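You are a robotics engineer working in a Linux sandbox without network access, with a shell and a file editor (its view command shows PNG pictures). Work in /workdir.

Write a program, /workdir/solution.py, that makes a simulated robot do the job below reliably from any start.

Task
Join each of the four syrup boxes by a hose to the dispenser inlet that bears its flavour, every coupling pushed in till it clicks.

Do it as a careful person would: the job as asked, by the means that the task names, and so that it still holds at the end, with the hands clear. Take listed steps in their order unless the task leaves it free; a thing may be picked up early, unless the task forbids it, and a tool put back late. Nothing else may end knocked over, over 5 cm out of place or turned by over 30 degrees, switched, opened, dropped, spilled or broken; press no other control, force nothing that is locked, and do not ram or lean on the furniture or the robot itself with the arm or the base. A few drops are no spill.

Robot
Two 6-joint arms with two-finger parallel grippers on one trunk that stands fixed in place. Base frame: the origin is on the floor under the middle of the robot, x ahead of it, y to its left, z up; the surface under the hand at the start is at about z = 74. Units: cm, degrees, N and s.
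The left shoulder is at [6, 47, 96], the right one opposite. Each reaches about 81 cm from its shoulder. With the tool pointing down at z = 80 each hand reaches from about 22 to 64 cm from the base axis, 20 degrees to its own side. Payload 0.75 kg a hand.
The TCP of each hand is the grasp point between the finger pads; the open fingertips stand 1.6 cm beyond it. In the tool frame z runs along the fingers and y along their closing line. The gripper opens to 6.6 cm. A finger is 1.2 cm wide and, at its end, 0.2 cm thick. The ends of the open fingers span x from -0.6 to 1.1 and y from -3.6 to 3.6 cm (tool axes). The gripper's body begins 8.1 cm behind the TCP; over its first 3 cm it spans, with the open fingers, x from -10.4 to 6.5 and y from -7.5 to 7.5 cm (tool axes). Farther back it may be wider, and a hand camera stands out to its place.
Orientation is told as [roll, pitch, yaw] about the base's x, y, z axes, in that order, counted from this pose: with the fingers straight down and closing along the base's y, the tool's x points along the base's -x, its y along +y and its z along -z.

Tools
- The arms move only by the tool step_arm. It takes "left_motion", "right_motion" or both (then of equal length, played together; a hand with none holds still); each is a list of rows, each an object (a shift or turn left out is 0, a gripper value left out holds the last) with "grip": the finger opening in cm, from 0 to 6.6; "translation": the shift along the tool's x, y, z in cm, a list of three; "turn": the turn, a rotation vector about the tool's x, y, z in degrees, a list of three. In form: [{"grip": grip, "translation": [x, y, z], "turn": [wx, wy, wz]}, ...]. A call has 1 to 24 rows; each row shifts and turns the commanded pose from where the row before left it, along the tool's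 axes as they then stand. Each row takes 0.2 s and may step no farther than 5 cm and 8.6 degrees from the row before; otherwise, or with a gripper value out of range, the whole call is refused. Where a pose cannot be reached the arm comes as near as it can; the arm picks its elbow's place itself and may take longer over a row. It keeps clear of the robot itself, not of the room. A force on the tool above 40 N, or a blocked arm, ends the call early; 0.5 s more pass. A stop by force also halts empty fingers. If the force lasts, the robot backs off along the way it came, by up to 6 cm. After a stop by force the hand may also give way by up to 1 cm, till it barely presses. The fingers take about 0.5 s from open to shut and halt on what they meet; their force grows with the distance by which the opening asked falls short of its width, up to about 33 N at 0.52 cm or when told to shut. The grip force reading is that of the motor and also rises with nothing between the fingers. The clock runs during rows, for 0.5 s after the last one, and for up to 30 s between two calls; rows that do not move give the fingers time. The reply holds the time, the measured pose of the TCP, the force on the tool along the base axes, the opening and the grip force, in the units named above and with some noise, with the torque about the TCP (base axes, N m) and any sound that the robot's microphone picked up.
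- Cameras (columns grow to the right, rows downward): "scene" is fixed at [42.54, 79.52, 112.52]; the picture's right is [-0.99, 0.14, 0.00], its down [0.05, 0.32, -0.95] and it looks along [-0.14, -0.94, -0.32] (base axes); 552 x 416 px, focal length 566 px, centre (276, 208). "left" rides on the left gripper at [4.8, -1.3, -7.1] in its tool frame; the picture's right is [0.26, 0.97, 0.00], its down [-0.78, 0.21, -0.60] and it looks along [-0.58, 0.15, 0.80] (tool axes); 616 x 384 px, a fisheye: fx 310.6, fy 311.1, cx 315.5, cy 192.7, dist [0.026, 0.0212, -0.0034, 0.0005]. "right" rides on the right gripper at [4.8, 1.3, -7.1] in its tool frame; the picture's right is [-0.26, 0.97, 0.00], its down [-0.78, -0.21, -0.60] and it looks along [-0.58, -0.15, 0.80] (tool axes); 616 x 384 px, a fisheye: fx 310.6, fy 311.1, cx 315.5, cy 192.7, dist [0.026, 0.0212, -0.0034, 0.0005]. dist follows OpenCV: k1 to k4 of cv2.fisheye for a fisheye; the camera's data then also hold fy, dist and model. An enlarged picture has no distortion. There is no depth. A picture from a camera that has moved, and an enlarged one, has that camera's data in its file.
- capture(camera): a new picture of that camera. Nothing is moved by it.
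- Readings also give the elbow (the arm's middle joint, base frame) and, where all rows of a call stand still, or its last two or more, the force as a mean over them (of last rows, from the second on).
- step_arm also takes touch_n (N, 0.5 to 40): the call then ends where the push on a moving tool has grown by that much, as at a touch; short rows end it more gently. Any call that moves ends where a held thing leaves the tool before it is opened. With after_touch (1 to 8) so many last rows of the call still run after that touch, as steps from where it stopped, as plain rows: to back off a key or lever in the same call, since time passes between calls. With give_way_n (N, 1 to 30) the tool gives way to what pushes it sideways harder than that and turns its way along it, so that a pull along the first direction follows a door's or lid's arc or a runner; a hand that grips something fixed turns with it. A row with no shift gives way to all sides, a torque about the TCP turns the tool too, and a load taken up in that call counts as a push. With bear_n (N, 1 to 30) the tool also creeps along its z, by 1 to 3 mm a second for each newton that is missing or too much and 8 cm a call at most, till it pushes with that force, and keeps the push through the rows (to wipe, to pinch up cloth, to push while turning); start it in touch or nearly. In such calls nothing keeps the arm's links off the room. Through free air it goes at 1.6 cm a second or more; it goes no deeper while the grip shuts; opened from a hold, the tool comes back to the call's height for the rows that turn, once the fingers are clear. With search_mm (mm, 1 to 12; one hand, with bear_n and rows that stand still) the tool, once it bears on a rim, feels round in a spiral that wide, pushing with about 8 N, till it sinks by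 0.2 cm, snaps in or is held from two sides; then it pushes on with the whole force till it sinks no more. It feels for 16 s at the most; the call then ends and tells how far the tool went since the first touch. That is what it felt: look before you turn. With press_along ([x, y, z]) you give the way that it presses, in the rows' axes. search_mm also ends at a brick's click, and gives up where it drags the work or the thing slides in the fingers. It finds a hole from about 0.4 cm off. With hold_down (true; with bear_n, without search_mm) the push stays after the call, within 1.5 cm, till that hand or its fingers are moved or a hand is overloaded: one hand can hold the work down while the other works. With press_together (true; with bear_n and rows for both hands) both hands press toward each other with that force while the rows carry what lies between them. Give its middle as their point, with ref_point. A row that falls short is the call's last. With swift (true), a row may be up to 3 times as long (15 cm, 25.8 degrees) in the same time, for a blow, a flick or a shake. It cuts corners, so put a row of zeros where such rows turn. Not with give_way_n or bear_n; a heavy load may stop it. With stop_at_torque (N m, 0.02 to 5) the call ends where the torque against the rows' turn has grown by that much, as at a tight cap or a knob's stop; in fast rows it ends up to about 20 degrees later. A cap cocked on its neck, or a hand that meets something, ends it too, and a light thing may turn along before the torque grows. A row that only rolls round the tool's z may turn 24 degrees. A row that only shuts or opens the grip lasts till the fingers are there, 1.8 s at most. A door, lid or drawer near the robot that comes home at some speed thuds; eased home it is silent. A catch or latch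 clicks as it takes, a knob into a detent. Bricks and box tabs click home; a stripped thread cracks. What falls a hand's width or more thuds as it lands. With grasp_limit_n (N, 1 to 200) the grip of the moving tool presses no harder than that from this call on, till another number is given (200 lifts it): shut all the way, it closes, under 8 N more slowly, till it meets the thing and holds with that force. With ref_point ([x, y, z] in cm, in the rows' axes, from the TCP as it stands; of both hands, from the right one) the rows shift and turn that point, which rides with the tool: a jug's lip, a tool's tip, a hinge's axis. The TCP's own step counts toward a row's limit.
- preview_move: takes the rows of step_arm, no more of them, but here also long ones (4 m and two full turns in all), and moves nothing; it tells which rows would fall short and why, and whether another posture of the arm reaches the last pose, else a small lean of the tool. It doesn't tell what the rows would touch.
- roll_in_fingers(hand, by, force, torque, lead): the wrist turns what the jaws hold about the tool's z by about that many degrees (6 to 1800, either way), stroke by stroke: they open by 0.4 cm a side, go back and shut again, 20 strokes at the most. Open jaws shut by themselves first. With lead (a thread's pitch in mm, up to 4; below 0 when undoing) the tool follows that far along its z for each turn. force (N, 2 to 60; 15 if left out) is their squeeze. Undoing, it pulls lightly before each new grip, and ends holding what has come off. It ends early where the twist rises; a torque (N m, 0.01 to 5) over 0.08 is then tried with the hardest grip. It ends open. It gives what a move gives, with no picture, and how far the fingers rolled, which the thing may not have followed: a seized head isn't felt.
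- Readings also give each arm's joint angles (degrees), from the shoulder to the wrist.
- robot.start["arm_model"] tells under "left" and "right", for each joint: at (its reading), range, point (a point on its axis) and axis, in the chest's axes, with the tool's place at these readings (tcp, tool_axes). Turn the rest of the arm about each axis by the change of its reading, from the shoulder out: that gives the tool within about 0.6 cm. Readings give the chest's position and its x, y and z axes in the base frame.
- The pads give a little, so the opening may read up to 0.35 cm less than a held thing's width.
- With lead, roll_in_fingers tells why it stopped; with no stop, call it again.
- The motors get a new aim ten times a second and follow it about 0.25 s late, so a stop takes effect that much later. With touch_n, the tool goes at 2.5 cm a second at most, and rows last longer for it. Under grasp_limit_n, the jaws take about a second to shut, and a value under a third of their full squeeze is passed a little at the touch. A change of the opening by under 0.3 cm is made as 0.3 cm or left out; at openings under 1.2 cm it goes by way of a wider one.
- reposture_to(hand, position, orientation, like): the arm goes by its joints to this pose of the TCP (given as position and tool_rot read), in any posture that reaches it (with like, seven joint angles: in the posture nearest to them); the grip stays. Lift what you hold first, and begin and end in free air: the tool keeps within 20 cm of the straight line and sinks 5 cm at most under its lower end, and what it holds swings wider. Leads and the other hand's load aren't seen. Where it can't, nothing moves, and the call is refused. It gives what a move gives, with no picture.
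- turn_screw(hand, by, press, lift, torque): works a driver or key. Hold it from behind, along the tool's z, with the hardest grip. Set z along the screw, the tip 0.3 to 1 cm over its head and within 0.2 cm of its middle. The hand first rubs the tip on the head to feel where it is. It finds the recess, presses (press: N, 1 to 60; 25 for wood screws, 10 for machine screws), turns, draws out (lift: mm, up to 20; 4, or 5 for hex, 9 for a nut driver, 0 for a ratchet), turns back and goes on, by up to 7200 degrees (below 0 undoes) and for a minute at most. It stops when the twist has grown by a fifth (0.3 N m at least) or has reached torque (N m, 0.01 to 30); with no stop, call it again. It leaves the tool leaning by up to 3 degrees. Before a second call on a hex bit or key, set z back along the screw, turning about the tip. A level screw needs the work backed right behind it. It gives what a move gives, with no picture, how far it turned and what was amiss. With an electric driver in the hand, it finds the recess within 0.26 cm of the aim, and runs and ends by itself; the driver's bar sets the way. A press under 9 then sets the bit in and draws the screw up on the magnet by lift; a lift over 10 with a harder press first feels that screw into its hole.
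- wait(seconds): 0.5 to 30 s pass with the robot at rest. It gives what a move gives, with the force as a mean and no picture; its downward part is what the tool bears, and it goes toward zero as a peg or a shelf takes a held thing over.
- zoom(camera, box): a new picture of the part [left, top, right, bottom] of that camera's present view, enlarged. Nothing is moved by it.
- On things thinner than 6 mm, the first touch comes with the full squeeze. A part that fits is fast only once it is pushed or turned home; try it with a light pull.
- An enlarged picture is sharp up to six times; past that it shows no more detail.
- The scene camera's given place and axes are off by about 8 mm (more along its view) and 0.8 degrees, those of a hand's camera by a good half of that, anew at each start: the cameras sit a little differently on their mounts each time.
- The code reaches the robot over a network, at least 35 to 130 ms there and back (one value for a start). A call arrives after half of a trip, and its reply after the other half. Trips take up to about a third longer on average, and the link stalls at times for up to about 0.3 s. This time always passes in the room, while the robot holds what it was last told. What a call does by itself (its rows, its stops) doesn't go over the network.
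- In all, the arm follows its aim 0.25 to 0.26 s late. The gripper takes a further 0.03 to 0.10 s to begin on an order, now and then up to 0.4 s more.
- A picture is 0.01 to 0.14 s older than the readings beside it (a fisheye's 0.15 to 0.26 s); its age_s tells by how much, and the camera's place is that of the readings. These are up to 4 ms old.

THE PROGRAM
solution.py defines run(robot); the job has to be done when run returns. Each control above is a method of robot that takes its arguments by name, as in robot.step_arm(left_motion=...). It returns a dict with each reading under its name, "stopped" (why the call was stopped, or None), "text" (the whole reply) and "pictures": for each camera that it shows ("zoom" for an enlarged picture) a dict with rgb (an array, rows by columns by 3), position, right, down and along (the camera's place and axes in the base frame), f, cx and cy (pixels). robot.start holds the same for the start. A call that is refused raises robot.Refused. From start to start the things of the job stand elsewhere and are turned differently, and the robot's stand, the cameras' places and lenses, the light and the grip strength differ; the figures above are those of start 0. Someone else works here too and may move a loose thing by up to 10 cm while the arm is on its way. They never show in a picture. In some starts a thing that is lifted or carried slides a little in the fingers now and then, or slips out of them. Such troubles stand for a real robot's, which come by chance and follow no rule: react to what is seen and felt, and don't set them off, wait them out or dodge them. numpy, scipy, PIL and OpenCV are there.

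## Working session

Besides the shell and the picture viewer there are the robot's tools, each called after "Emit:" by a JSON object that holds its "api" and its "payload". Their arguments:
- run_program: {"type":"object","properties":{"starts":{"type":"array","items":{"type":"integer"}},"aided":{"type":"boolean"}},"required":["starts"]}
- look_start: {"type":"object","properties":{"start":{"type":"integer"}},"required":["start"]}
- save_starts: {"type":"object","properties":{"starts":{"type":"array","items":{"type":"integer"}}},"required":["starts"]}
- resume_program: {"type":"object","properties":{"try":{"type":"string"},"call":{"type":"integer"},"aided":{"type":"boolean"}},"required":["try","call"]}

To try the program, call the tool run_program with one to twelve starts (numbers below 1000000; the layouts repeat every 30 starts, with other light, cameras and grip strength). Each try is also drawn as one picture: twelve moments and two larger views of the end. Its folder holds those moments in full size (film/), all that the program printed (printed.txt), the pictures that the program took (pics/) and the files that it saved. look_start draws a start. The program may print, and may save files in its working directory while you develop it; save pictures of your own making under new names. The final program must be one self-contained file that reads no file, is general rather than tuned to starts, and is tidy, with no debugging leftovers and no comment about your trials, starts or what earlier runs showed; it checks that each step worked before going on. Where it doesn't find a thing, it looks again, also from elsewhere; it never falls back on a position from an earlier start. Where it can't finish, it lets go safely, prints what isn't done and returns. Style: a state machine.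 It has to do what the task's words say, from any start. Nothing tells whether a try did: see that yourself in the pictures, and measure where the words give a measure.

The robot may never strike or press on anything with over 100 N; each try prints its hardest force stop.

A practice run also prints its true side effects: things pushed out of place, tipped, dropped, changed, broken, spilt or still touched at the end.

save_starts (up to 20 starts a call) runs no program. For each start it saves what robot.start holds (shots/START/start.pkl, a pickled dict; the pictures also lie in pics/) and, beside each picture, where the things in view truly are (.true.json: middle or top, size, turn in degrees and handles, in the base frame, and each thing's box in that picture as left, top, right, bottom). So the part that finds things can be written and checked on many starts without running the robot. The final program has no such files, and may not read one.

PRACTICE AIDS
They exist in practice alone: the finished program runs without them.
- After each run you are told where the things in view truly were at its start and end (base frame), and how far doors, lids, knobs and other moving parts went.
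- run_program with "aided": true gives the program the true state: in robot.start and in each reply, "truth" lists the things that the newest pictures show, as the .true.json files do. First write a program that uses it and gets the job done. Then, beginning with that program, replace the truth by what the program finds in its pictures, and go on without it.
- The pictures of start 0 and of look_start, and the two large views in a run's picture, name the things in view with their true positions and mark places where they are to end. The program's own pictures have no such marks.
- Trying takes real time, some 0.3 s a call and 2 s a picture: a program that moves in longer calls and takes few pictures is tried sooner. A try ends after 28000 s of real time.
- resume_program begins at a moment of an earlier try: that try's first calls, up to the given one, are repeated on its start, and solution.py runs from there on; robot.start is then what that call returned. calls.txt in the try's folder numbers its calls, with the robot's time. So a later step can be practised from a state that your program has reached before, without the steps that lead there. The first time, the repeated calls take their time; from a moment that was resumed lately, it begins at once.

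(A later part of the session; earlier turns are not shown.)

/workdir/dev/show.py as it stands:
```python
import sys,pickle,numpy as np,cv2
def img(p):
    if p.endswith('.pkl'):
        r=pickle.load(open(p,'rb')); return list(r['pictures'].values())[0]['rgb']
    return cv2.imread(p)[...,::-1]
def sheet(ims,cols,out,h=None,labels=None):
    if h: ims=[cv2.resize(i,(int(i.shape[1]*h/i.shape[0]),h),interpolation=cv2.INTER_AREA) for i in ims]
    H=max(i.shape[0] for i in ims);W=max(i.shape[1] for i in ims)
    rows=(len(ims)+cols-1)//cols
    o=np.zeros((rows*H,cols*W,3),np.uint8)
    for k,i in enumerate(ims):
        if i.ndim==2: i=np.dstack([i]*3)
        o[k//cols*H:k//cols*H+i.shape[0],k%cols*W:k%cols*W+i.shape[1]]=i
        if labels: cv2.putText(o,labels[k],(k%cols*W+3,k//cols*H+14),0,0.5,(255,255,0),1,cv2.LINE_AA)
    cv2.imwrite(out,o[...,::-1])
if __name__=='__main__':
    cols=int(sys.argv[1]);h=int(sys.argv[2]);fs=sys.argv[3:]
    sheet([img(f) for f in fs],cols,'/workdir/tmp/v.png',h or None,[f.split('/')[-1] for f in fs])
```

```bash
cd /workdir; sed -n 578,1160p solution.py
```

```text
# ------------------------------------------------------------------ a map of the hoses

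def join_views(pictures):
    """Turns pictures taken from one spot so that each agrees with the one before."""
    finder, matcher = cv2.SIFT_create(contrastThreshold=0.02), cv2.BFMatcher(crossCheck=True)
    features = [finder.detectAndCompute(picture.rgb, picture.clear.astype('u1')) for picture in pictures]
    for i in range(1, len(pictures)):
        (known_points, known), (new_points, new) = features[i - 1], features[i]
        if min(len(known_points), len(new_points)) < 10:
            continue
        pairs = np.array([(known_points[match.queryIdx].pt, new_points[match.trainIdx].pt)
                          for match in matcher.match(known, new)]) + 0.5
        wanted = unit(pictures[i - 1].point(pairs[:, 0], TABLE + 2) - pictures[i].eye)
        seen = pictures[i].ray(pairs[:, 1])
        correction, over_table = np.eye(3), wanted[:, 0] > -0.1
        for tolerance in np.radians([7, 3, 1.5, 0.7, 0.35]):
            agree = over_table & (np.linalg.norm(seen @ correction.T - wanted, axis=1) < tolerance)
            if agree.sum() >= 6:
                correction = Rotation.align_vectors(wanted[agree], seen[agree])[0].as_matrix()
        pictures[i].axes = pictures[i].axes @ correction.T


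def disc(diameter):
    return cv2.getStructuringElement(cv2.MORPH_ELLIPSE, (int(diameter) | 1,) * 2)


class Map:
    """A level plane as the pictures show it, between two corners; columns run along x and rows along y."""
    CELL = 0.2

    def __init__(self, pictures, low, high, height):
        self.low, self.height = np.array(low[:2]), height
        self.size = ((np.array(high[:2]) - self.low) / self.CELL).astype(int)
        self.points = self.point(np.indices(self.size).T + 0.5)
        total, weights = 0, 1e-9
        for picture in pictures:
            pixels = picture.project(self.points)
            weight = sample(cv2.distanceTransform(picture.clear.astype('u1'), cv2.DIST_L2, 3), pixels) ** 4
            total, weights = total + weight[..., None] * sample(picture.rgb, pixels), weights + weight
        self.clear = weights > 0.5
        nearest = ndimage.distance_transform_edt(~self.clear, return_distances=False, return_indices=True)
        self.log = np.log(total / weights[..., None] + 15).astype('f4')[tuple(nearest)]

    def balance_white(self):
        """Takes out the camera's colour cast, which shows on the whitest things that are not overexposed."""
        colours = self.log[self.clear & (self.log.max(2) < np.log(260))]
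        whitest = colours[colours.min(1) >= np.percentile(colours.min(1), 96)]
        self.log -= np.median(whitest - whitest[:, 1:2], 0)

    def point(self, cells):
        return np.concatenate([self.low + self.CELL * cells, np.full(cells[..., :1].shape, self.height)], -1)

    def value(self, image, points):
        cells = (points[..., :2] - self.low) / self.CELL
        return sample(image, cells.reshape(-1, cells.shape[-2], 2)).reshape(points.shape[:-1] + image.shape[2:])


def front_direction(area, flavour, socket):
    """The axis of a socket, from the level edges of the coloured label above it."""
    likeness = cv2.GaussianBlur(colour_likeness(area, flavour), (0, 0), 1.5)
    dy, dx = np.gradient(likeness)
    near = (np.abs(area.points - socket - [8, 0, 0]) < [5.5, 12, 1]).all(2)
    slants = np.degrees(np.arctan(dy[near] / (dx[near] + 1e-9)))
    votes, edges = np.histogram(slants, 71, (-35.5, 35.5), weights=np.hypot(dx, dy)[near] ** 2)
    return heading(np.radians(edges[ndimage.gaussian_filter1d(votes, 2).argmax()] + 0.5))


def front_spots(area):
    """The coloured spots on a map at the sockets' height that have no other, such as a label's, in front of them."""
    spots = [(flavour, area.point(spot)) for flavour in FLAVOURS for spot in colour_spots(area, flavour, 1 / area.CELL, 0.11)]
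    return [(flavour, point) for flavour, point in spots
            if not any(point[0] - other[0] > max(2, 0.6 * abs(point[1] - other[1])) for _, other in spots)]


def row_of_inlets(spots):
    """The inlets by flavour: the longest row of evenly spaced spots that are all of different colours."""
    def unevenness(row):
        return np.abs(np.diff([point for _, point in row], axis=0) - INLET_PITCH * Y).max()
    spots = sorted(spots, key=lambda spot: spot[1][1])
    rows = [row for count in (4, 3) for row in itertools.combinations(spots, count)
            if len(dict(row)) == count and unevenness(row) < 2]
    if not rows:
        raise Setback('the inlets are not in sight')
    row = min(rows, key=lambda row: unevenness(row) - 2 * len(row))
    axis = unit(np.cross(row[-1][1] - row[0][1], UP))
    return {flavour: Line(point - SOCKET.middle * axis, axis) for flavour, point in row}


def find_sockets(areas):
    """The inlets and the spouts of the boxes by flavour and kind, from a map of either side."""
    spots = {side: front_spots(area) for side, area in areas.items()}
    rows = {side: row_of_inlets(spots[side]) for side in areas}
    # The two cameras disagree a little. Each counts first for what lies on its own side.
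    offset = np.median([rows[1][flavour].origin - rows[-1][flavour].origin for flavour in rows[1] if flavour in rows[-1]], 0)
    inlets, spouts = {}, {flavour: [] for flavour in FLAVOURS}
    for side, row in rows.items():
        middle, shift = np.mean([line.origin[1] for line in row.values()]), -side * offset / 2
        for flavour, line in row.items():
            if flavour not in inlets or side * (line.origin[1] - middle) > 0:
                inlets[flavour] = line.shifted(shift)
        for rank, (flavour, point) in enumerate(spots[side]):
            if abs(point[1] - middle) > 2.5 * INLET_PITCH:
                axis, box_side = front_direction(areas[side], flavour, point), np.sign(point[1] - middle)
                spout = Line(point + shift - SOCKET.middle * axis, axis)
                spouts[flavour].append((rank + 50 * (box_side != side), box_side, spout))
    # Two boxes stand on either side of the dispenser.
    choices = [(sum(ranks), lines) for choice in itertools.product(*spouts.values()) for ranks, sides, lines in [zip(*choice)]
               if sum(sides) == 0 and pdist([line.origin for line in lines]).min() > 8]
    if len(inlets) < len(FLAVOURS) or not choices:
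        raise Setback('not all sockets are in sight')
    boxes = dict(zip(FLAVOURS, min(choices, key=lambda choice: choice[0])[1]))
    return {(flavour, kind): lines[flavour] for flavour in FLAVOURS for kind, lines in (('box', boxes), ('inlet', inlets))}


def track_sockets(area, known):
    """The known sockets where the map shows them, and the keys of those it does show; the others shift with the rest."""
    spots = front_spots(area)
    shifts = {key: [point - line.at(SOCKET.middle) for flavour, point in spots if flavour == key[0]]
              for key, line in known.items()}
    small = [shift for options in shifts.values() for shift in options if np.linalg.norm(shift) < 7]
    if len(small) < 2:
        raise SocketLost('the sockets are not in sight')
    common = np.median(small, 0)
    sockets, seen = {}, set()
    for key, line in known.items():
        # A box may have been moved aside; a spot that lies farther back is its label.
        near = [shift for shift in shifts[key] if np.linalg.norm(shift - common) < (12 if key[1] == 'box' else 2.5)
                and (shift - common)[0] < 3]
        costs = [shift[0] + 0.3 * np.linalg.norm(shift - common) + 1.5 * rank for rank, shift in enumerate(near)]
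        sockets[key] = line.shifted(near[np.argmin(costs)] if near else common)
        seen.update([key] if near else [])
    return sockets, seen


HOSE_LENGTH = 54
# Half the length of the bend in the middle of a hose, and what curving costs within it and outside it.
BEND_HALF, SOFT, STIFF = 7, 4, 30
# What it costs to take for a coupling something wholly unlike one, to do without seeing one, and without a traced way.
UNLIKENESS, HANGING, UNTRACED = 14, 19, 32
# Around a coupling's middle: from, to (toward the hose), inner, outer (to either side), weight of whiteness there.
COUPLING_ZONES = [(-1.3, 1.3, -1, 0.4, 0.3), (-1.3, 1.3, 0.4, 0.8, 0.7), (-1.3, 1.3, 1.25, 1.7, -0.4),
                  (-2.9, -2.1, -1, 1.0, -0.5), (-4.4, -3.4, -1, 0.7, -0.2), (1.9, 3.2, 0.6, 1.0, -0.6), (3, 5, -1, 0.3, 0.3)]


class Hose(NamedTuple):
    """A way that a hose may run, in steps of 1 cm, from one coupling to the other."""
    start: Line
    path: np.ndarray
    end: Line
    cost: float

    @property
    def apex(self):
        """The index of the middle of its bend."""
        return np.linalg.norm(self.path - (self.path[0] + self.path[-1]) / 2, axis=1).argmax()

    def hangs(self, edge):
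        """Whether the way leaves the table before the hose's end."""
        return self.path[-1, 0] < edge + 1 and len(self.path) < HOSE_LENGTH - 7

    def dearer(self, by):
        return self._replace(cost=self.cost + by)


class Front(NamedTuple):
    """The ends of the cheapest ways of one length along a hose, and which ends of the front before they go on from."""
    points: np.ndarray
    angles: np.ndarray
    costs: np.ndarray
    parents: np.ndarray


def path_through(fronts, index):
    """The way that leads to this end of the last front."""
    path = []
    for front in fronts[::-1]:
        path.append(front.points[index])
        index = front.parents[index]
    return np.array(path[::-1])


class HoseMap(Map):
    """Where the white hoses and their couplings lie."""
    ANGLES = np.radians(np.arange(0, 360, 7.5))
    BENDS = np.radians([-30, -23, -17, -12, -7, -3, 0, 3, 7, 12, 17, 23, 30])
    BEAM = 2500

    def __init__(self, pictures, low, high):
        super().__init__(pictures, low, high, TABLE + 0.7)
        self.eye = pictures[-1].eye
        self.grey = self.log.min(2)
        grey = cv2.GaussianBlur(self.grey, (0, 0), 0.5)
        ground = cv2.morphologyEx(cv2.medianBlur(grey, 5), cv2.MORPH_CLOSE, disc(0.6 / self.CELL))
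        lighter = grey - cv2.morphologyEx(ground, cv2.MORPH_OPEN, disc(4.4 / self.CELL))
        contrast = np.maximum(cv2.GaussianBlur(cv2.dilate(lighter, disc(2.6 / self.CELL)), (0, 0), 3), 0.45)
        self.white = np.clip(2 * lighter / contrast - 0.5, 0, 1) * self.clear
        xx, xy, yy = (-6 * ndimage.gaussian_filter(grey, 1.3, order=order) / contrast for order in ((0, 2), (1, 1), (2, 0)))
        self.ridges = np.dstack([(xx + yy) / 2, (yy - xx) / 2, -xy])
        floor = np.clip((self.log[..., 0] - self.log[..., 2] - 0.15) / 0.1, 0, 1)
        self.beige = cv2.medianBlur(255 * (floor > 0.5).astype('u1'), 25) > 0
        self.room = self.CELL * ndimage.distance_transform_edt(self.clear & (self.white < 0.6)).astype('f4')
        self.taken, self.toll = 0 * self.white, 1.5 * (1 - self.white) + 0.7 * floor * self.white

    @cached_property
    def coupling_scores(self):
        return np.array([self.coupling_score(angle) for angle in self.ANGLES])

    def drawn(self, paths, width):
        """An image that is 1 along these paths."""
        cells = [((path[:, :2] - self.low) / self.CELL).astype('i4') for path in paths]
        return cv2.polylines(np.zeros_like(self.white), cells, False, 1, round(width / self.CELL))

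    def mark_taken(self, paths):
        """Marks the ways of hoses that are done with, which later traces will shun."""
        self.taken = self.drawn(paths, 1.2)
        self.toll += 0.7 * self.taken

    def image_of(self, point):
        """Where a raised point shows on the map."""
        return self.eye + (point - self.eye) * (self.eye[2] - self.height) / (self.eye[2] - point[2])

    def sector(self, angles):
        return np.round(angles / self.ANGLES[1]).astype(int) % len(self.ANGLES)

    def coupling_score(self, angle):
        """For each cell, how much it looks like the middle of a coupling whose hose leaves at this angle."""
        offsets = (np.indices((55, 55)).T - 27) * self.CELL
        along, aside = offsets @ heading(angle)[:2], np.abs(offsets @ heading(angle + np.pi / 2)[:2])
        kernel = 0
        for first, last, inner, outer, weight in COUPLING_ZONES:
            zone = np.clip(np.min([along - first, last - along, aside - inner, outer - aside], 0) / self.CELL + 0.5, 0, 1)
            kernel = kernel + weight * zone / zone.sum()
        return cv2.filter2D(self.white, -1, kernel.astype('f4')) - 0.3 - 0.4 * self.beige

    def score(self, coupling):
        """How much the map looks like this coupling."""
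        sector = self.sector(np.arctan2(*coupling.axis[1::-1]))
        return self.value(self.coupling_scores[sector], coupling.at(COUPLING.middle)[None, None]).item()

    def share(self, image, stretch):
        """The mean of an image along a straight stretch of hose."""
        cells = stretch.at(COUPLING.middle) + grid(np.linspace(-2, 2, 9), [-0.3, 0, 0.3], [0]) @ axes_along(stretch.axis)
        return self.value(image, cells[None]).mean()

    def crowding(self, middles, axes):
        """How near to other hoses couplings would lie at these places."""
        bodies = middles[:, None] + np.arange(-3, 4)[:, None] * axes[:, None]
        return (2.5 - np.minimum(self.value(self.room, bodies), 2.5)).mean(1) ** 2

    def couplings(self, least):
        """The couplings with at least this score, the clearest first."""
        best = self.coupling_scores.max(0)
        peaks = [tuple(peak) for peak in np.argwhere((best > least) & (best == cv2.dilate(best, disc(2.6 / self.CELL))))]
        return [lying(self.points[peak], heading(self.ANGLES[self.coupling_scores[(..., *peak)].argmax()]))
                for peak in sorted(peaks, key=lambda peak: -best[peak])]

    def trace(self, coupling, count):
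        """A beam search along the white ridges from a coupling's rear: its front after each of so many steps of 1 cm."""
        aside, bend = grid(np.arange(-1.2, 1.3, 0.2), np.radians([-15, 0, 15])).T
        points = self.image_of(coupling.at(COUPLING_LENGTH)) + aside[:, None] * axes_along(coupling.axis)[1]
        angles, costs, fronts, tolls = np.arctan2(*coupling.axis[1::-1]) + bend, aside ** 2, [], self.toll
        # A hose has straight legs and a bend in its middle.
        for stiffness in np.interp(np.abs(np.arange(count) - HOSE_LENGTH / 2), [BEND_HALF, BEND_HALF + 4], [SOFT, STIFF]):
            if len(fronts) == HOSE_LENGTH // 2:
                # The second leg seldom runs right along the first.
                tolls = tolls + 0.7 * self.drawn([path_through(fronts, 0)[:20]], 0.8)
            angles = angles[:, None] + self.BENDS
            ahead, left = np.cos(angles), np.sin(angles)
            ways = np.dstack([ahead, left, 0 * angles])
            points = points[:, None] + ways
            mean, cosine, sine = np.moveaxis(self.value(self.ridges, points), -1, 0)
            ridge = np.clip(0.5 * mean + 1.5 * (cosine * (ahead ** 2 - left ** 2) + sine * 2 * ahead * left), 0, 1)
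            toll = (self.value(tolls, points) + self.value(tolls, points - ways / 2)) / 2
< truncated lines 274-313 >
...0])
        return -max(self.value(self.grey, path[i] + offsets @ axes_along(axis)).min(1).max()
                    for axis in axes_near(unit(path[i + 1] - path[i - 1]), (-8, 0, 8)))

    def crossings(self, path, other):
        """The index on either path of each place where they meet, and whether the first may be the lower one there."""
        gaps = cdist(path[1:-1], other[1:-1])
        meetings = np.argwhere((gaps < 0.9) & (gaps == ndimage.minimum_filter(gaps, 7))) + 1
        return [(i, j, self.shade(path, i) > self.shade(other, j) - 0.04) for i, j in meetings]

    def offset_from(self, earlier, point, edge):
        """How far the surroundings of a point of an earlier map lie off on this one, and how alike they look."""
        reach = 5.6
        around = (np.indices(self.size + 2 * round(reach / self.CELL)).T + 0.5) - reach / self.CELL
        now, fits = cv2.GaussianBlur(self.white, (0, 0), 2), []
        table = (self.clear & (self.points[..., 0] > min(edge, point[0] - 1))).astype('f4')
        for angle in np.radians([-8, -4, 0, 4, 8]):
            points = point + (self.point(around) - point) @ turn(angle * UP)
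            before = cv2.GaussianBlur(earlier.value(earlier.white, points), (0, 0), 2)
            likeness = np.nan_to_num(cv2.matchTemplate(before, now, cv2.TM_CCOEFF_NORMED, mask=table), posinf=0)
            offsets = reach - self.CELL * np.indices(likeness.shape[::-1]).T
            likeness -= 0.004 * (offsets ** 2).sum(2)
            fits.append((likeness.max(), *offsets.reshape(-1, 2)[likeness.argmax()]))
        likeness, *offset = max(fits)
        return np.array([*offset, 0]), likeness


def lying(middle, axis):
    return Line(np.r_[middle[:2], TABLE + 0.9] - COUPLING.middle * axis, axis)


def untraced(coupling):
    """The first stretch of a coupling's hose, taken to be straight."""
    return Hose(coupling, coupling.at(COUPLING_LENGTH + np.arange(6, 0, -1)[:, None]), coupling, UNTRACED)


def same_coupling(a, b):
    along, aside, _ = axes_along(a.axis) @ (a.at(COUPLING.middle) - b.at(COUPLING.middle))
    return abs(along) < 3 and abs(aside) < 1.2 and a.axis @ b.axis > 0.7


# ------------------------------------------------------------------ the survey of one side of the table

def plugged_in(socket):
    """The coupling that sits home in a socket."""
    return Line(socket.at(STEM_LENGTH), -socket.axis)


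def middle_of_inlets(sockets):
    return np.mean([line.origin for (_, kind), line in sockets.items() if kind == 'inlet'], 0)


def look_over(arm, middle, attempt, hint=None):
    """Pictures of the arm's side of the table from one spot, which has a hinted place in view; each attempt has another."""
    x, y, z = [(31, 19, 109), (34, 24, 108), (28, 15, 107), (28, 24, 110)][attempt % 4]
    if hint:
        y = np.clip(arm.side * (hint.place.origin[1] - middle) + 27, 15, y)
    spot, pictures = np.array([x, middle + y * arm.side, z]), []
    for pitch in np.radians([-31, -17, -3, 11, 25]):
        axes = turn(-pitch * Y) @ hand_axes(heading(np.radians(-15 * arm.side)), 0)
        arm.travel(Pose(spot - axes @ arm.camera, axes), grip=6.6)
        if arm.camera_fit < 0.92:
            arm.calibrate_camera()
        pictures.append(arm.picture())
    join_views(pictures)
    return pictures


def socket_map(pictures):
    middle = pictures[0].eye[1]
    area = Map(pictures, (35, middle - 46), (72, middle + 46), SOCKET_HEIGHT)
    area.balance_white()
    return area


class Survey:
    """The sockets and hoses on one side of the table, from pictures that are turned by a `correction` first."""

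    def __init__(self, side, pictures, correction, sockets, plugged):
        self.side, self.pictures, self.sockets, self.keys = side, pictures, sockets, set(plugged)
        self.correction = np.eye(3)
        self.read(correction)

    def read(self, correction):
        self.correction = correction @ self.correction
        for picture in self.pictures:
            picture.axes = picture.axes @ correction.T
        self.sockets, self.seen = track_sockets(socket_map(self.pictures), self.sockets)
        self.dispenser = middle_of_inlets(self.sockets)
        middle = self.dispenser + [-15, 18 * self.side, 0]
        self.map = HoseMap(self.pictures, middle - [27, 42, 0], middle + [27, 42, 0])
        self.edge, self.traced = self.table_edge(), {}
        self.plugged = {key: plugged_in(self.sockets[key]) for key in self.keys}
        self.obstacles = Obstacles(self.sockets, self.plugged)
        self.map.mark_taken([self.half_from(key) for key in self.keys if self.is_joined(key[0]) and self.in_view(key)])
        self.loose = [coupling for coupling in self.map.couplings(0.42) if self.is_loose(coupling)]
        self.plain = [(coupling, self.certainty(coupling)) for coupling in self.own() if self.certainty(coupling) > 0]

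    def amend(self, surveyed, found):
        """Turns the pictures so that a point lies where the hand has found it."""
        self.read(turn_between(unit(surveyed - self.map.eye), unit(np.r_[found[:2], surveyed[2]] - self.map.eye)))

    def is_joined(self, flavour):
        return {(flavour, 'box'), (flavour, 'inlet')} <= self.keys

    def in_view(self, key):
        return abs(self.sockets[key].origin - self.map.eye)[1] < 32

    def half_from(self, key):
        """The half of a joined hose that leaves this socket. The two halves form a V."""
        ends = np.array([self.plugged[key[0], kind].at(COUPLING_LENGTH) for kind in ('box', 'inlet')])
        bend = ends.mean(0) - np.sqrt(max(0, HOSE_LENGTH ** 2 - np.linalg.norm(ends[0] - ends[1]) ** 2)) / 2 * X
        fronts = self.map.trace(self.plugged[key], HOSE_LENGTH // 2 + 1)
        return path_through(fronts, np.argmin(fronts[-1].costs + 0.05 * ((fronts[-1].points - bend) ** 2 @ LEVEL)))

    def table_edge(self):
        """How far ahead of the robot the table begins."""
        colour = self.map.log - self.map.log[..., 1:2] * [1, 0.85, 1]
        table = np.median(colour[np.abs(self.map.points[..., 0] - self.dispenser[0] + 12) < 8], 0)
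        share = (np.linalg.norm(colour - table, axis=2) < 0.15).mean(0)
        return self.map.points[0, np.argmax(share > 0.35), 0]

    def is_loose(self, coupling, beside=None):
        """Whether something that looks like a coupling lies on the table and is none of the plugged ones.

        It may lie right under the plugged one that is named `beside`.
        """
        middle = coupling.at(COUPLING.middle)
        for other in self.plugged.values():
            along, aside, _ = axes_along(other.axis) @ (middle - self.map.image_of(other.at(COUPLING.middle)))
            in_line = abs(along) < 5 and abs(aside) < 2 and abs(coupling.axis @ other.axis) > 0.8
            if other is not beside and (in_line or np.hypot(along, aside) < 1.5):
                return False
        if self.certainty(coupling) == 0 and (middle[0] < self.edge + 1.5 or self.map.share(self.map.taken, coupling) > 0.6):
            return False
        return self.edge - 2 < middle[0] < self.dispenser[0] + 4

    def empty_sockets(self):
        """The sockets that should hold a coupling but plainly do not."""
        def bare(coupling):
            cells = self.map.image_of(coupling.at(COUPLING.middle)) + grid([-0.5, 0, 0.5], np.arange(-2, 2.1, 0.5), [0])[None]
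            return self.map.value(self.map.white + ~self.map.clear, cells).max() < 0.15
        return {key for key in self.seen & self.keys
                if abs(self.sockets[key].origin - self.map.eye)[1] < 24 and bare(self.plugged[key])}

    def certainty(self, coupling):
        """From 0 for what may as well be a crossing of hoses, to 1 for what surely is a coupling."""
        return np.clip((self.map.score(coupling) - 0.6) / 0.3, 0, 1)

    def own(self, hint=None):
        """The likeliest loose couplings that belong to this side: they lie on it, their hoses lead to it, or are hinted at."""
        alone = all(self.is_joined(flavour) for flavour in FLAVOURS if self.outward(self.sockets[flavour, 'box'].origin) < 0)
        return [coupling for coupling in self.loose
                if self.outward(coupling.at(8)) > 0 or (hint and distance(hint.place, coupling) < 7)
                or (self.certainty(coupling) > 0.3 and (alone or self.outward(coupling.at(20)) > 0))][:12]

    def hoses_from(self, coupling):
        key = coupling.origin.tobytes()
        if key not in self.traced:
            # A loose hose springs into a narrow U, with its ends side by side.
            loose = coupling.origin[2] < SOCKET_HEIGHT - 1
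            self.traced[key] = [hose.dearer(loose * np.clip(0.6 * (distance(coupling, hose.end) - 7), 0, 3))
                                for hose in self.map.follow(coupling, self.edge)
                                if self.is_loose(hose.end, coupling) or hose.hangs(self.edge) or hose.path[-1, 0] < self.edge]
        return list(self.traced[key])

    def exposure(self, places):
        """How far places lie within the strip where a coupling may slip off the table or out of the hands' reach."""
        return np.maximum(0, max(self.edge + 6, Arm.TRUNK_FRONT + 11) - places[..., 0])

    def bed(self, hose):
        """Where a loose hose is to wait for the outer box: outside the plugged ones, and far enough ahead to stay on the table.

        The line leads from between its ends toward its bend.
        """
        ends = np.array([self.edge + 18, self.dispenser[1] + 31 * self.side, 0])
        return Line(ends, unit(self.side * Y + np.clip(hose.path[:, 0].mean() - ends[0], -4, 2) / 26 * X))

    def is_parked(self, hose):
        """Whether a loose hose lies well enough in its bed."""
        return bool(self.outward(hose.path).min() > 26 and hose.path[:, 0].mean() > self.edge + 11)

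    def are_tangled(self, spare, hose):
        """Whether taking the hose may draw a spare one along, and toward the table's edge."""
        crossings = self.map.crossings(hose.path, spare.path)
        return any(lower or not self.is_parked(spare) for _, _, lower in crossings)

    def is_slipping(self, hose):
        """Whether so much of a loose hose hangs over the edge that it will not stay."""
        return hose.cost < UNTRACED and np.sum(hose.path[:, 0] > self.edge) < 0.7 * HOSE_LENGTH

    def seclusion(self, hose):
        """How far a loose hose lies toward the place for parking."""
        return np.mean(hose.path[:, 0] - self.edge + 0.7 * self.outward(hose.path))

    def outward(self, points):
        """How far points lie out from the middle of the dispenser, toward this side."""
        return self.side * (points[..., 1] - self.dispenser[1])

    def unlikeness(self, coupling):
        return UNLIKENESS * (1 - self.map.score(coupling))

    def first_ends(self, spare_hose):
        """The loose hoses whose ends may go to a box, the best first.

        Of two hoses the rear one goes first, since the other would sweep it off the table. A hose is best taken by the end
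        from which it will curve toward the inlets without a loop, unless that leaves its other end near the table's edge.
        """
        ends = []
        rearmost = min([self.seclusion(rear) for _, rear, _ in self.loose_pairs()[:1]] * spare_hose, default=0)
        for coupling in self.own():
            stub = untraced(coupling)
            hose = min(self.hoses_from(coupling) + [stub._replace(path=stub.path[::-1])], key=lambda hose: hose.cost)
            steps = np.diff(hose.path, axis=0)
            curve = self.side * np.cross(steps[:-1], steps[1:])[:, 2].sum()
            cost = (1 - 0.7 * self.certainty(coupling)) * (hose.cost + self.unlikeness(coupling)) + 2 * np.clip(1 - curve, 0, 2)
            near, far = coupling.at(COUPLING.middle), hose.end.at(COUPLING.middle)
            cost += min(2 * self.exposure(far - 6 * X), 20) * (far[0] < near[0])
            cost += spare_hose * 1.2 * max(0, self.seclusion(hose) - rearmost)
            cost -= 25 * self.is_slipping(hose) * self.certainty(coupling)
            ends.append(Hose(hose.end, hose.path[::-1], coupling, cost))
        return best_for_each_end(ends)[:4]

    def left_over(self, *used):
        """What it costs to leave the other plain couplings of this side unaccounted for."""
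        return 12 * sum(certainty for coupling, certainty in self.plain
                        if not any(same_coupling(coupling, end) for end in used))

    def second_hoses(self, hose, key=None):
        """The ways that another hose may run besides this one: from the socket with this key, or loose."""
        starts = [(self.plugged[key], 0)] if key else [(coupling, self.unlikeness(coupling)) for coupling in self.own()]
        return [way.dearer(cost + 0.5 * (cdist(way.path, hose.path).min(1) < 0.6).sum()
                           + self.left_over(hose.start, hose.end, way.start, way.end))
                for coupling, cost in starts for way in self.hoses_from(coupling)
                if not (same_coupling(way.start, hose.end) or same_coupling(way.end, hose.end))]

    def loose_pairs(self):
        """The ways that two loose hoses may run, the likeliest first: their cost, the rear hose and the front one."""
        pairs = [(hose.cost + self.unlikeness(hose.start) + other.cost, *sorted((hose, other), key=self.seclusion))
                 for coupling in self.own() for hose in self.hoses_from(coupling) for other in self.second_hoses(hose)]
        return sorted(pairs, key=lambda pair: pair[0])

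    def far_ends(self, key, hint, others):
        """The ways that the hose may run that is plugged in here, the likeliest first.

        A way costs what it costs by itself, plus the best account of the couplings that are then left over.
        `others` has an entry for a second hose with a free end: the key of its socket, or None if it is loose.
        """
        ends = []
        for hose in self.hoses_from(self.plugged[key]) + [untraced(end).dearer(self.unlikeness(end)) for end in self.own(hint)]:
            accounts = [way.cost for other in others for way in self.second_hoses(hose, other)]
            hose = hose.dearer(min(accounts + [UNTRACED * len(others) + self.left_over(hose.end)]))
            hose = hose._replace(end=next((coupling for coupling in self.loose if same_coupling(coupling, hose.end)), hose.end))
            ends.append(hose.dearer(-hint.support(hose.end) * (0.4 + 0.6 * self.certainty(hose.end)) if hint else 0))
        return best_for_each_end(ends)


def best_for_each_end(hoses):
    hoses = sorted(hoses, key=lambda hose: hose.cost)
    return [hose for i, hose in enumerate(hoses) if not any(same_coupling(hose.end, other.end) for other in hoses[:i])]


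class Hint(NamedTuple):
    """Where the free end of a hose was last known to lie, and how much that counts."""
    place: Line
    weight: float

    def support(self, coupling):
        return self.weight * np.exp(-(distance(self.place, coupling) / 8) ** 2)
```

View /workdir/dev/check124.png

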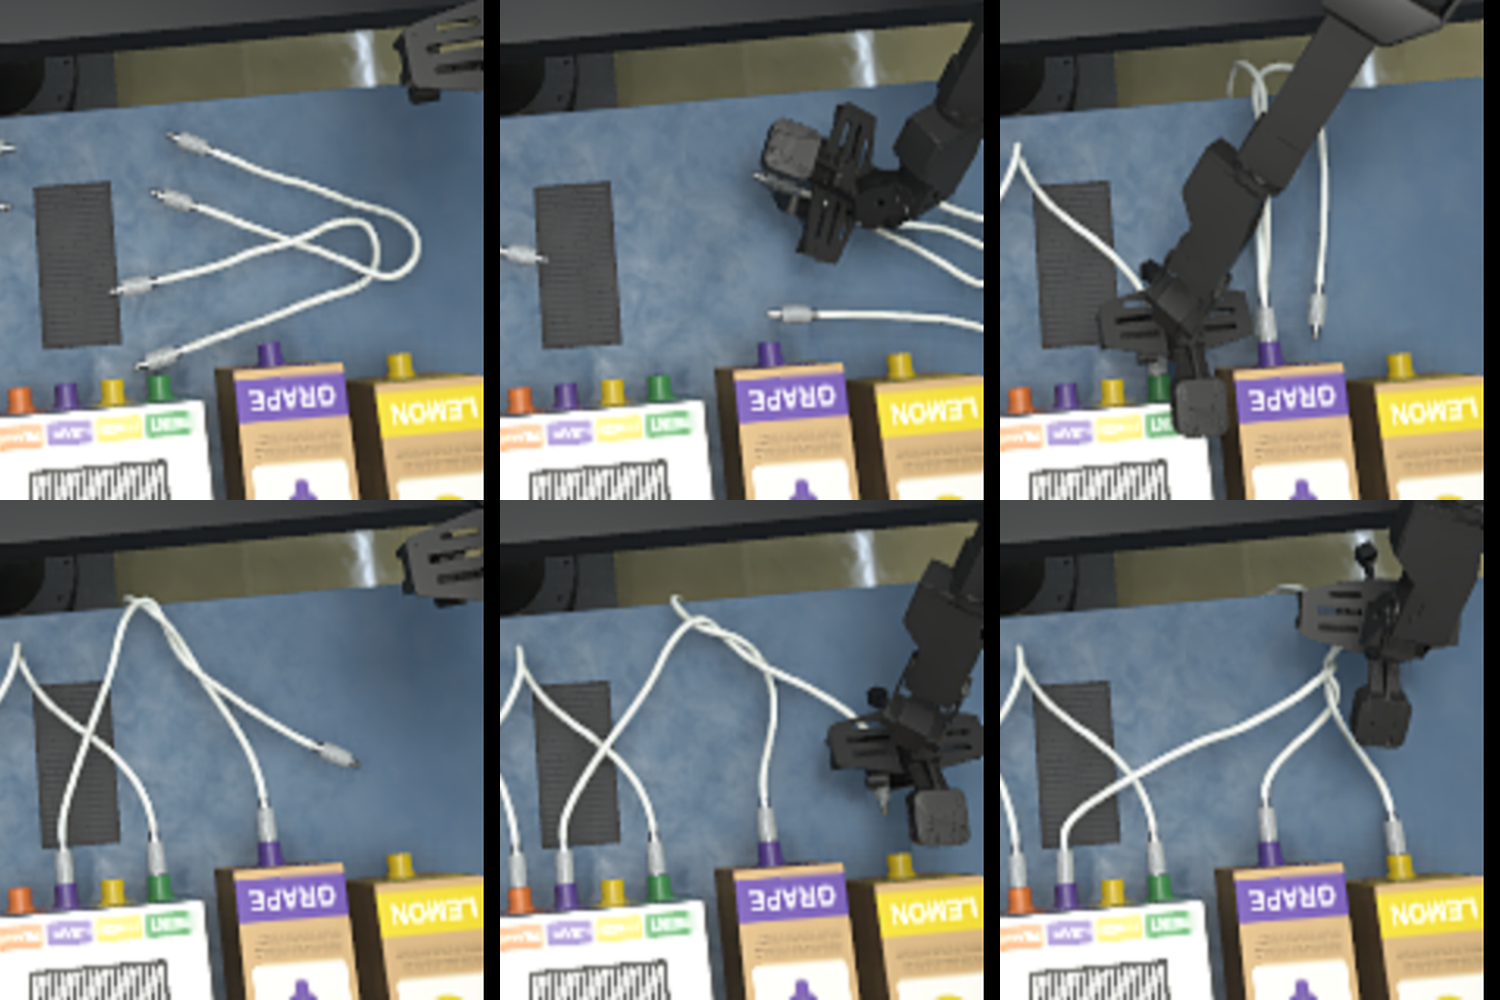

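```bash
cd /workdir; sed -n 137,190p solution.py; sed -n 505,577p solution.py; sed -n 850,892p solution.py; cat dev/off.py
```

```text
class Picture:
    """An image with the model of the camera that took it."""

    def __init__(self, data):
        self.rgb = data['rgb']
        self.size = np.array(self.rgb.shape[1::-1])
        self.eye = np.array(data['position'], float)
        self.axes = np.array([data['right'], data['down'], data['along']], float)
        self.focal = np.array([data['f'], data.get('fy', data['f'])])
        self.centre = np.array([data['cx'], data['cy']])
        self.fisheye = data['dist'] if data.get('model') == 'fisheye' else None
        self.log = np.log(cv2.GaussianBlur(self.rgb.astype('f4'), (0, 0), 0.8) + 15)
        self.clear = np.pad(np.ones(self.size[::-1] - 8, bool), 4)

    def project(self, points):
        local = (points - self.eye) @ self.axes.T
        sideways, ahead = local[..., :2], local[..., 2:]
        if self.fisheye is None:
            return self.centre + self.focal * sideways / np.maximum(ahead, 1e-3)
        radius = np.linalg.norm(sideways, axis=-1, keepdims=True) + 1e-9
        angle = np.arctan2(radius, ahead)
        bent = angle * np.polyval([*self.fisheye[::-1], 1], angle ** 2)
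        return self.centre + self.focal * sideways * bent / radius

    def ray(self, pixels):
        sideways = (np.asarray(pixels) - self.centre) / self.focal
        bent = np.linalg.norm(sideways, axis=-1, keepdims=True) + 1e-9
        angle = np.arctan(bent)
        for _ in range(0 if self.fisheye is None else 6):
            angle = bent / np.polyval([*self.fisheye[::-1], 1], angle ** 2)
        return np.concatenate([sideways / bent * np.sin(angle), np.cos(angle)], -1) @ self.axes

    def point(self, pixels, height):
        """Where the rays of these pixels come down to a height."""
        rays = self.ray(pixels)
        return self.eye + rays * (self.eye[2] - height) / np.maximum(-rays[..., 2:], 0.05)

    def shows(self, pixels):
        column, row = np.moveaxis(np.clip(pixels, 0, self.size - 1).astype(int), -1, 0)
        return self.clear[row, column]

    def leave_out(self, fingers, pose):
        """Marks the pixels that show the fingers."""
        pixels = np.indices(self.size).T + 0.5
        self.clear &= ~fingers.hide(pose.to_tool(self.eye), self.ray(pixels) @ pose.axes)

    def heighten_colours(self):
        """Lets edges between grey and coloured things count for more than those of mere shading."""
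        self.log += 1.5 * (self.log - self.log.mean(2, keepdims=True))

    def pixels_per_cm(self, point):
        return np.linalg.norm(self.project(point + 0.1 * self.axes[0]) - self.project(point)) * 10


        """Goes straight from pose to pose. Any stop but an awaited touch is a setback."""
        aims = [self.aim]
        for goal in poses:
            aims += divided(aims[-1], goal, step)
        rows = [{'translation': list(a.to_tool(b.position)), 'turn': list(np.degrees(turn_vector(a.axes.T @ b.axes)))}
                for a, b in zip(aims, aims[1:])]
        rows.append({})
        if grip is not None:
            rows[0]['grip'] = grip
        for first in range(0, len(rows), 24):
            self.read(self.robot.step_arm(**{self.name + '_motion': rows[first:first + 24]}, **options))
            if 'lies on the row' in self.reply['text']:
                way = unit(aims[-1].position - aims[0].position)
                self.aim = aims[0].shifted((self.pose.position - aims[0].position) @ way * way)
                return
            if self.reply['stopped'] or 'out of reach' in self.reply['text']:
                self.aim = self.pose
                raise Setback(self.reply['stopped'] or 'a pose is out of reach')
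        self.aim = aims[-1]

    def travel(self, goal, **options):
        self.follow(self.route(self.aim, goal), **options)

    def correct(self, goal, **options):
        """Moves the aim by what the readings lack of the goal, which makes up for friction and sag."""
        aim = Pose(self.aim.position + goal.position - self.pose.position, goal.axes @ self.pose.axes.T @ self.aim.axes)
        self.follow([aim], step=1.5, **options)

    def renew_aim(self):
        """Tells the robot the aim outright, since rows only add to an aim that stops may have changed."""
        angles = Rotation.from_matrix(self.aim.axes @ HAND_DOWN).as_euler('xyz', degrees=True)
        self.read(self.robot.reposture_to(hand=self.name, position=list(self.aim.position), orientation=list(angles),
                                          like=self.reply[self.name + '_joint angles']))

    def grip(self, opening, **options):
        self.follow([], grip=opening, **options)

    def lag(self):
        """By how much friction and load keep each joint from its aim."""
        return self.solve(self.aim) - self.solve(self.pose)

    def pressing(self, pose, lag, force, point):
        """The aim at which the soft joints, held at this pose and lagging so, exert this force through this point."""
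        angles = self.solve(pose)
        torques = self.forward(angles)[1].T @ np.r_[force, np.cross(point - pose.position, force)]
        return self.forward(angles + lag + torques / self.STIFFNESS)[0]

    def calibrate_camera(self):
        """Learns from a picture of the open fingers where the camera really sits on the hand."""
        picture = Picture(self.robot.capture(camera=self.name)['pictures'][self.name])
        picture.eye, picture.axes = self.pose.to_tool(picture.eye), picture.axes @ self.pose.axes
        shifts = grid(*[np.arange(-1.8, 1.81, 0.15)] * 3)
        line, share = locate(picture, Fingers(self.opening), Line(np.zeros(3), X), shifts, axes_near(X, (-2, 0, 2)), 0.12)
        if share > max(self.camera_fit, LEAST_SHARE):
            self.camera, self.camera_error, self.camera_fit = picture.eye - line.origin, line.origin, share

    def develop(self, data):
        picture = Picture(data)
        picture.eye -= self.pose.axes @ self.camera_error
        picture.leave_out(Fingers(self.opening), self.pose)
        return picture

    def picture(self):
        return self.develop(self.robot.capture(camera=self.name)['pictures'][self.name])

    def close_up(self, overview, point, radius):
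        """An enlarged picture of the surroundings of a point in the overview."""
        half = np.clip(radius * overview.pixels_per_cm(point), 52, 150)
        centre = np.clip(overview.project(point), half, overview.size - half)
        box = [int(value) for value in (*(centre - half), *(centre + half))]
        return self.develop(self.robot.zoom(camera=self.name, box=box)['pictures']['zoom'])


            toll = (self.value(tolls, points) + self.value(tolls, points - ways / 2)) / 2
            costs = (costs[:, None] + toll + 0.8 - ridge + stiffness * self.BENDS ** 2).ravel()
            order = np.argsort(costs)[:5 * self.BEAM]
            points, angles = points.reshape(-1, 3)[order], angles.ravel()[order]
            states = np.round(points[:, :2] / 0.3) @ [1e6, 1e3] + self.sector(angles)
            kept = np.sort(np.unique(states, return_index=True)[1])[:self.BEAM]
            points, angles, costs = points[kept], angles[kept], costs[order[kept]]
            fronts.append(Front(points, angles, costs, order[kept] // len(self.BENDS)))
        return fronts

    def follow(self, coupling, edge):
        """The likely ways of the hose that leaves this coupling; one may hang over the table's edge, one may end unseen."""
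        rear = coupling.at(COUPLING_LENGTH)
        length = HOSE_LENGTH + 0.7 * (rear - self.image_of(rear)) @ coupling.axis
        fronts, arrivals, hanging, blind = self.trace(coupling, int(length) + 7), [], [], []
        for count, (points, angles, costs, _) in enumerate(fronts, 1):
            ways = np.c_[np.cos(angles), np.sin(angles), 0 * angles]
            for i in np.flatnonzero((points[:, 0] < edge + 0.5) & (ways[:, 0] < -0.15) & (count < length))[:1]:
                # A hose that drops over the edge goes out of sight there.
                ahead = self.value(self.room, (points[i] + np.outer([2, 3], ways[i]))[None]).min()
                end = lying(points[i] - (length + 3 - count) * X, X)
                hanging.append((costs[i] + HANGING + 6 * max(0, 1 - ahead), count, i, end))
            if count > length - 17:
                middles = points + (COUPLING_LENGTH - COUPLING.middle) * ways
                columns, rows = np.clip((middles[:, :2] - self.low) / self.CELL, 0, self.size - 1).astype(int).T
                scores = self.coupling_scores[self.sector(angles + np.pi), rows, columns]
                totals = costs + UNLIKENESS * (1 - np.maximum(scores, 0)) + 0.15 * min(abs(count - length), 9) ** 2
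                # A way that has skipped a tight loop in the bend arrives early, and counts only at a plain coupling.
                early = count <= length - 7
                arrivals += [(totals[i], count, i, lying(middles[i], -ways[i]))
                             for i in np.flatnonzero(scores > (0.7 if early else 0.35))[:150]]
                blind += [(totals[i], count, i, lying(middles[i], -ways[i])) for i in [totals.argmin()] if not early]
        hoses, arrivals = [], arrivals + sorted(hanging)[:1] + sorted(blind)[:1]
        for total, count, index, end in sorted(arrivals, key=lambda arrival: arrival[0]):
            if len(hoses) < 6 and not any(same_coupling(end, hose.end) for hose in hoses):
                hoses.append(Hose(coupling, path_through(fronts[:count], index), end, total))
        return hoses

    def shade(self, path, i):
        """How dark a hose gets around this point of its path, as it does where another lies on it."""
        offsets = grid([0], np.arange(-0.5, 0.51, 0.1), [0])[:, None] + grid(np.arange(-1.2, 1.21, 0.15), [0], [0])
        return -max(self.value(self.grey, path[i] + offsets @ axes_along(axis)).min(1).max()
                    for axis in axes_near(unit(path[i + 1] - path[i - 1]), (-8, 0, 8)))
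import glob,json,os,sys,pickle,types,time
exec(''.join(open(f).read() for f in sorted(glob.glob('/workdir/dev/parts/*.py'))))
_d=open('/workdir/dev/dbg.py').read()
exec(_d.split('_locate, _refine')[0]); exec('def truth_marks'+_d.split('def truth_marks')[1].split('_truths = []')[0])
note=lambda *a: print(*[fmt(x) for x in a])
def keep(what,*a):
    if what=='ends': _kept['ends']=a[1]
sys.path.insert(0,'/workdir/dev')
from show import sheet
def load(f):
    d=json.load(open(f.replace('.png','.json'))); d['rgb']=cv2.imread(f)[...,::-1].copy(); return Picture(d)
def views_of(f, h):
    out=[]
    for v in pickle.load(open(f,'rb'))[h]:
        p=Picture(v['data']); pose=Pose(*v['pose']); p.eye-=pose.axes@v['error']; p.leave_out(Fingers(v['opening']),pose); out.append(p)
    return out
def survey_of(f):
    d=pickle.load(open(f,'rb')); P=[]
    for st in d['pictures']:
        p=Picture.__new__(Picture); p.__dict__.update(st); p.rgb=cv2.imdecode(st['rgb'],1); p.clear=np.unpackbits(st['clear'])[:p.rgb[...,0].size].reshape(p.rgb.shape[:2]).astype(bool)
        p.log=np.log(cv2.GaussianBlur(p.rgb.astype('f4'), (0, 0), 0.8) + 15); P.append(p)
    known={k:Line(*v) for k,v in d['known'].items()}
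    s=Survey(d['side'],P,d.get('correction',np.eye(3)),known,[k for k in d['plugged'] if k in known]); s.d=d; return s
def arms_of(start):
    r=types.SimpleNamespace(start=pickle.load(open(f'/workdir/shots/{start%30}/start.pkl','rb')))
    return {1:Arm(r,'left'),-1:Arm(r,'right')}
def picture_of(st):
    p=Picture.__new__(Picture); p.__dict__.update(st); p.rgb=cv2.imdecode(st['rgb'],1); p.clear=np.unpackbits(st['clear'])[:p.rgb[...,0].size].reshape(p.rgb.shape[:2]).astype(bool)
    p.log=np.log(cv2.GaussianBlur(p.rgb.astype('f4'), (0, 0), 0.8) + 15); return p
```

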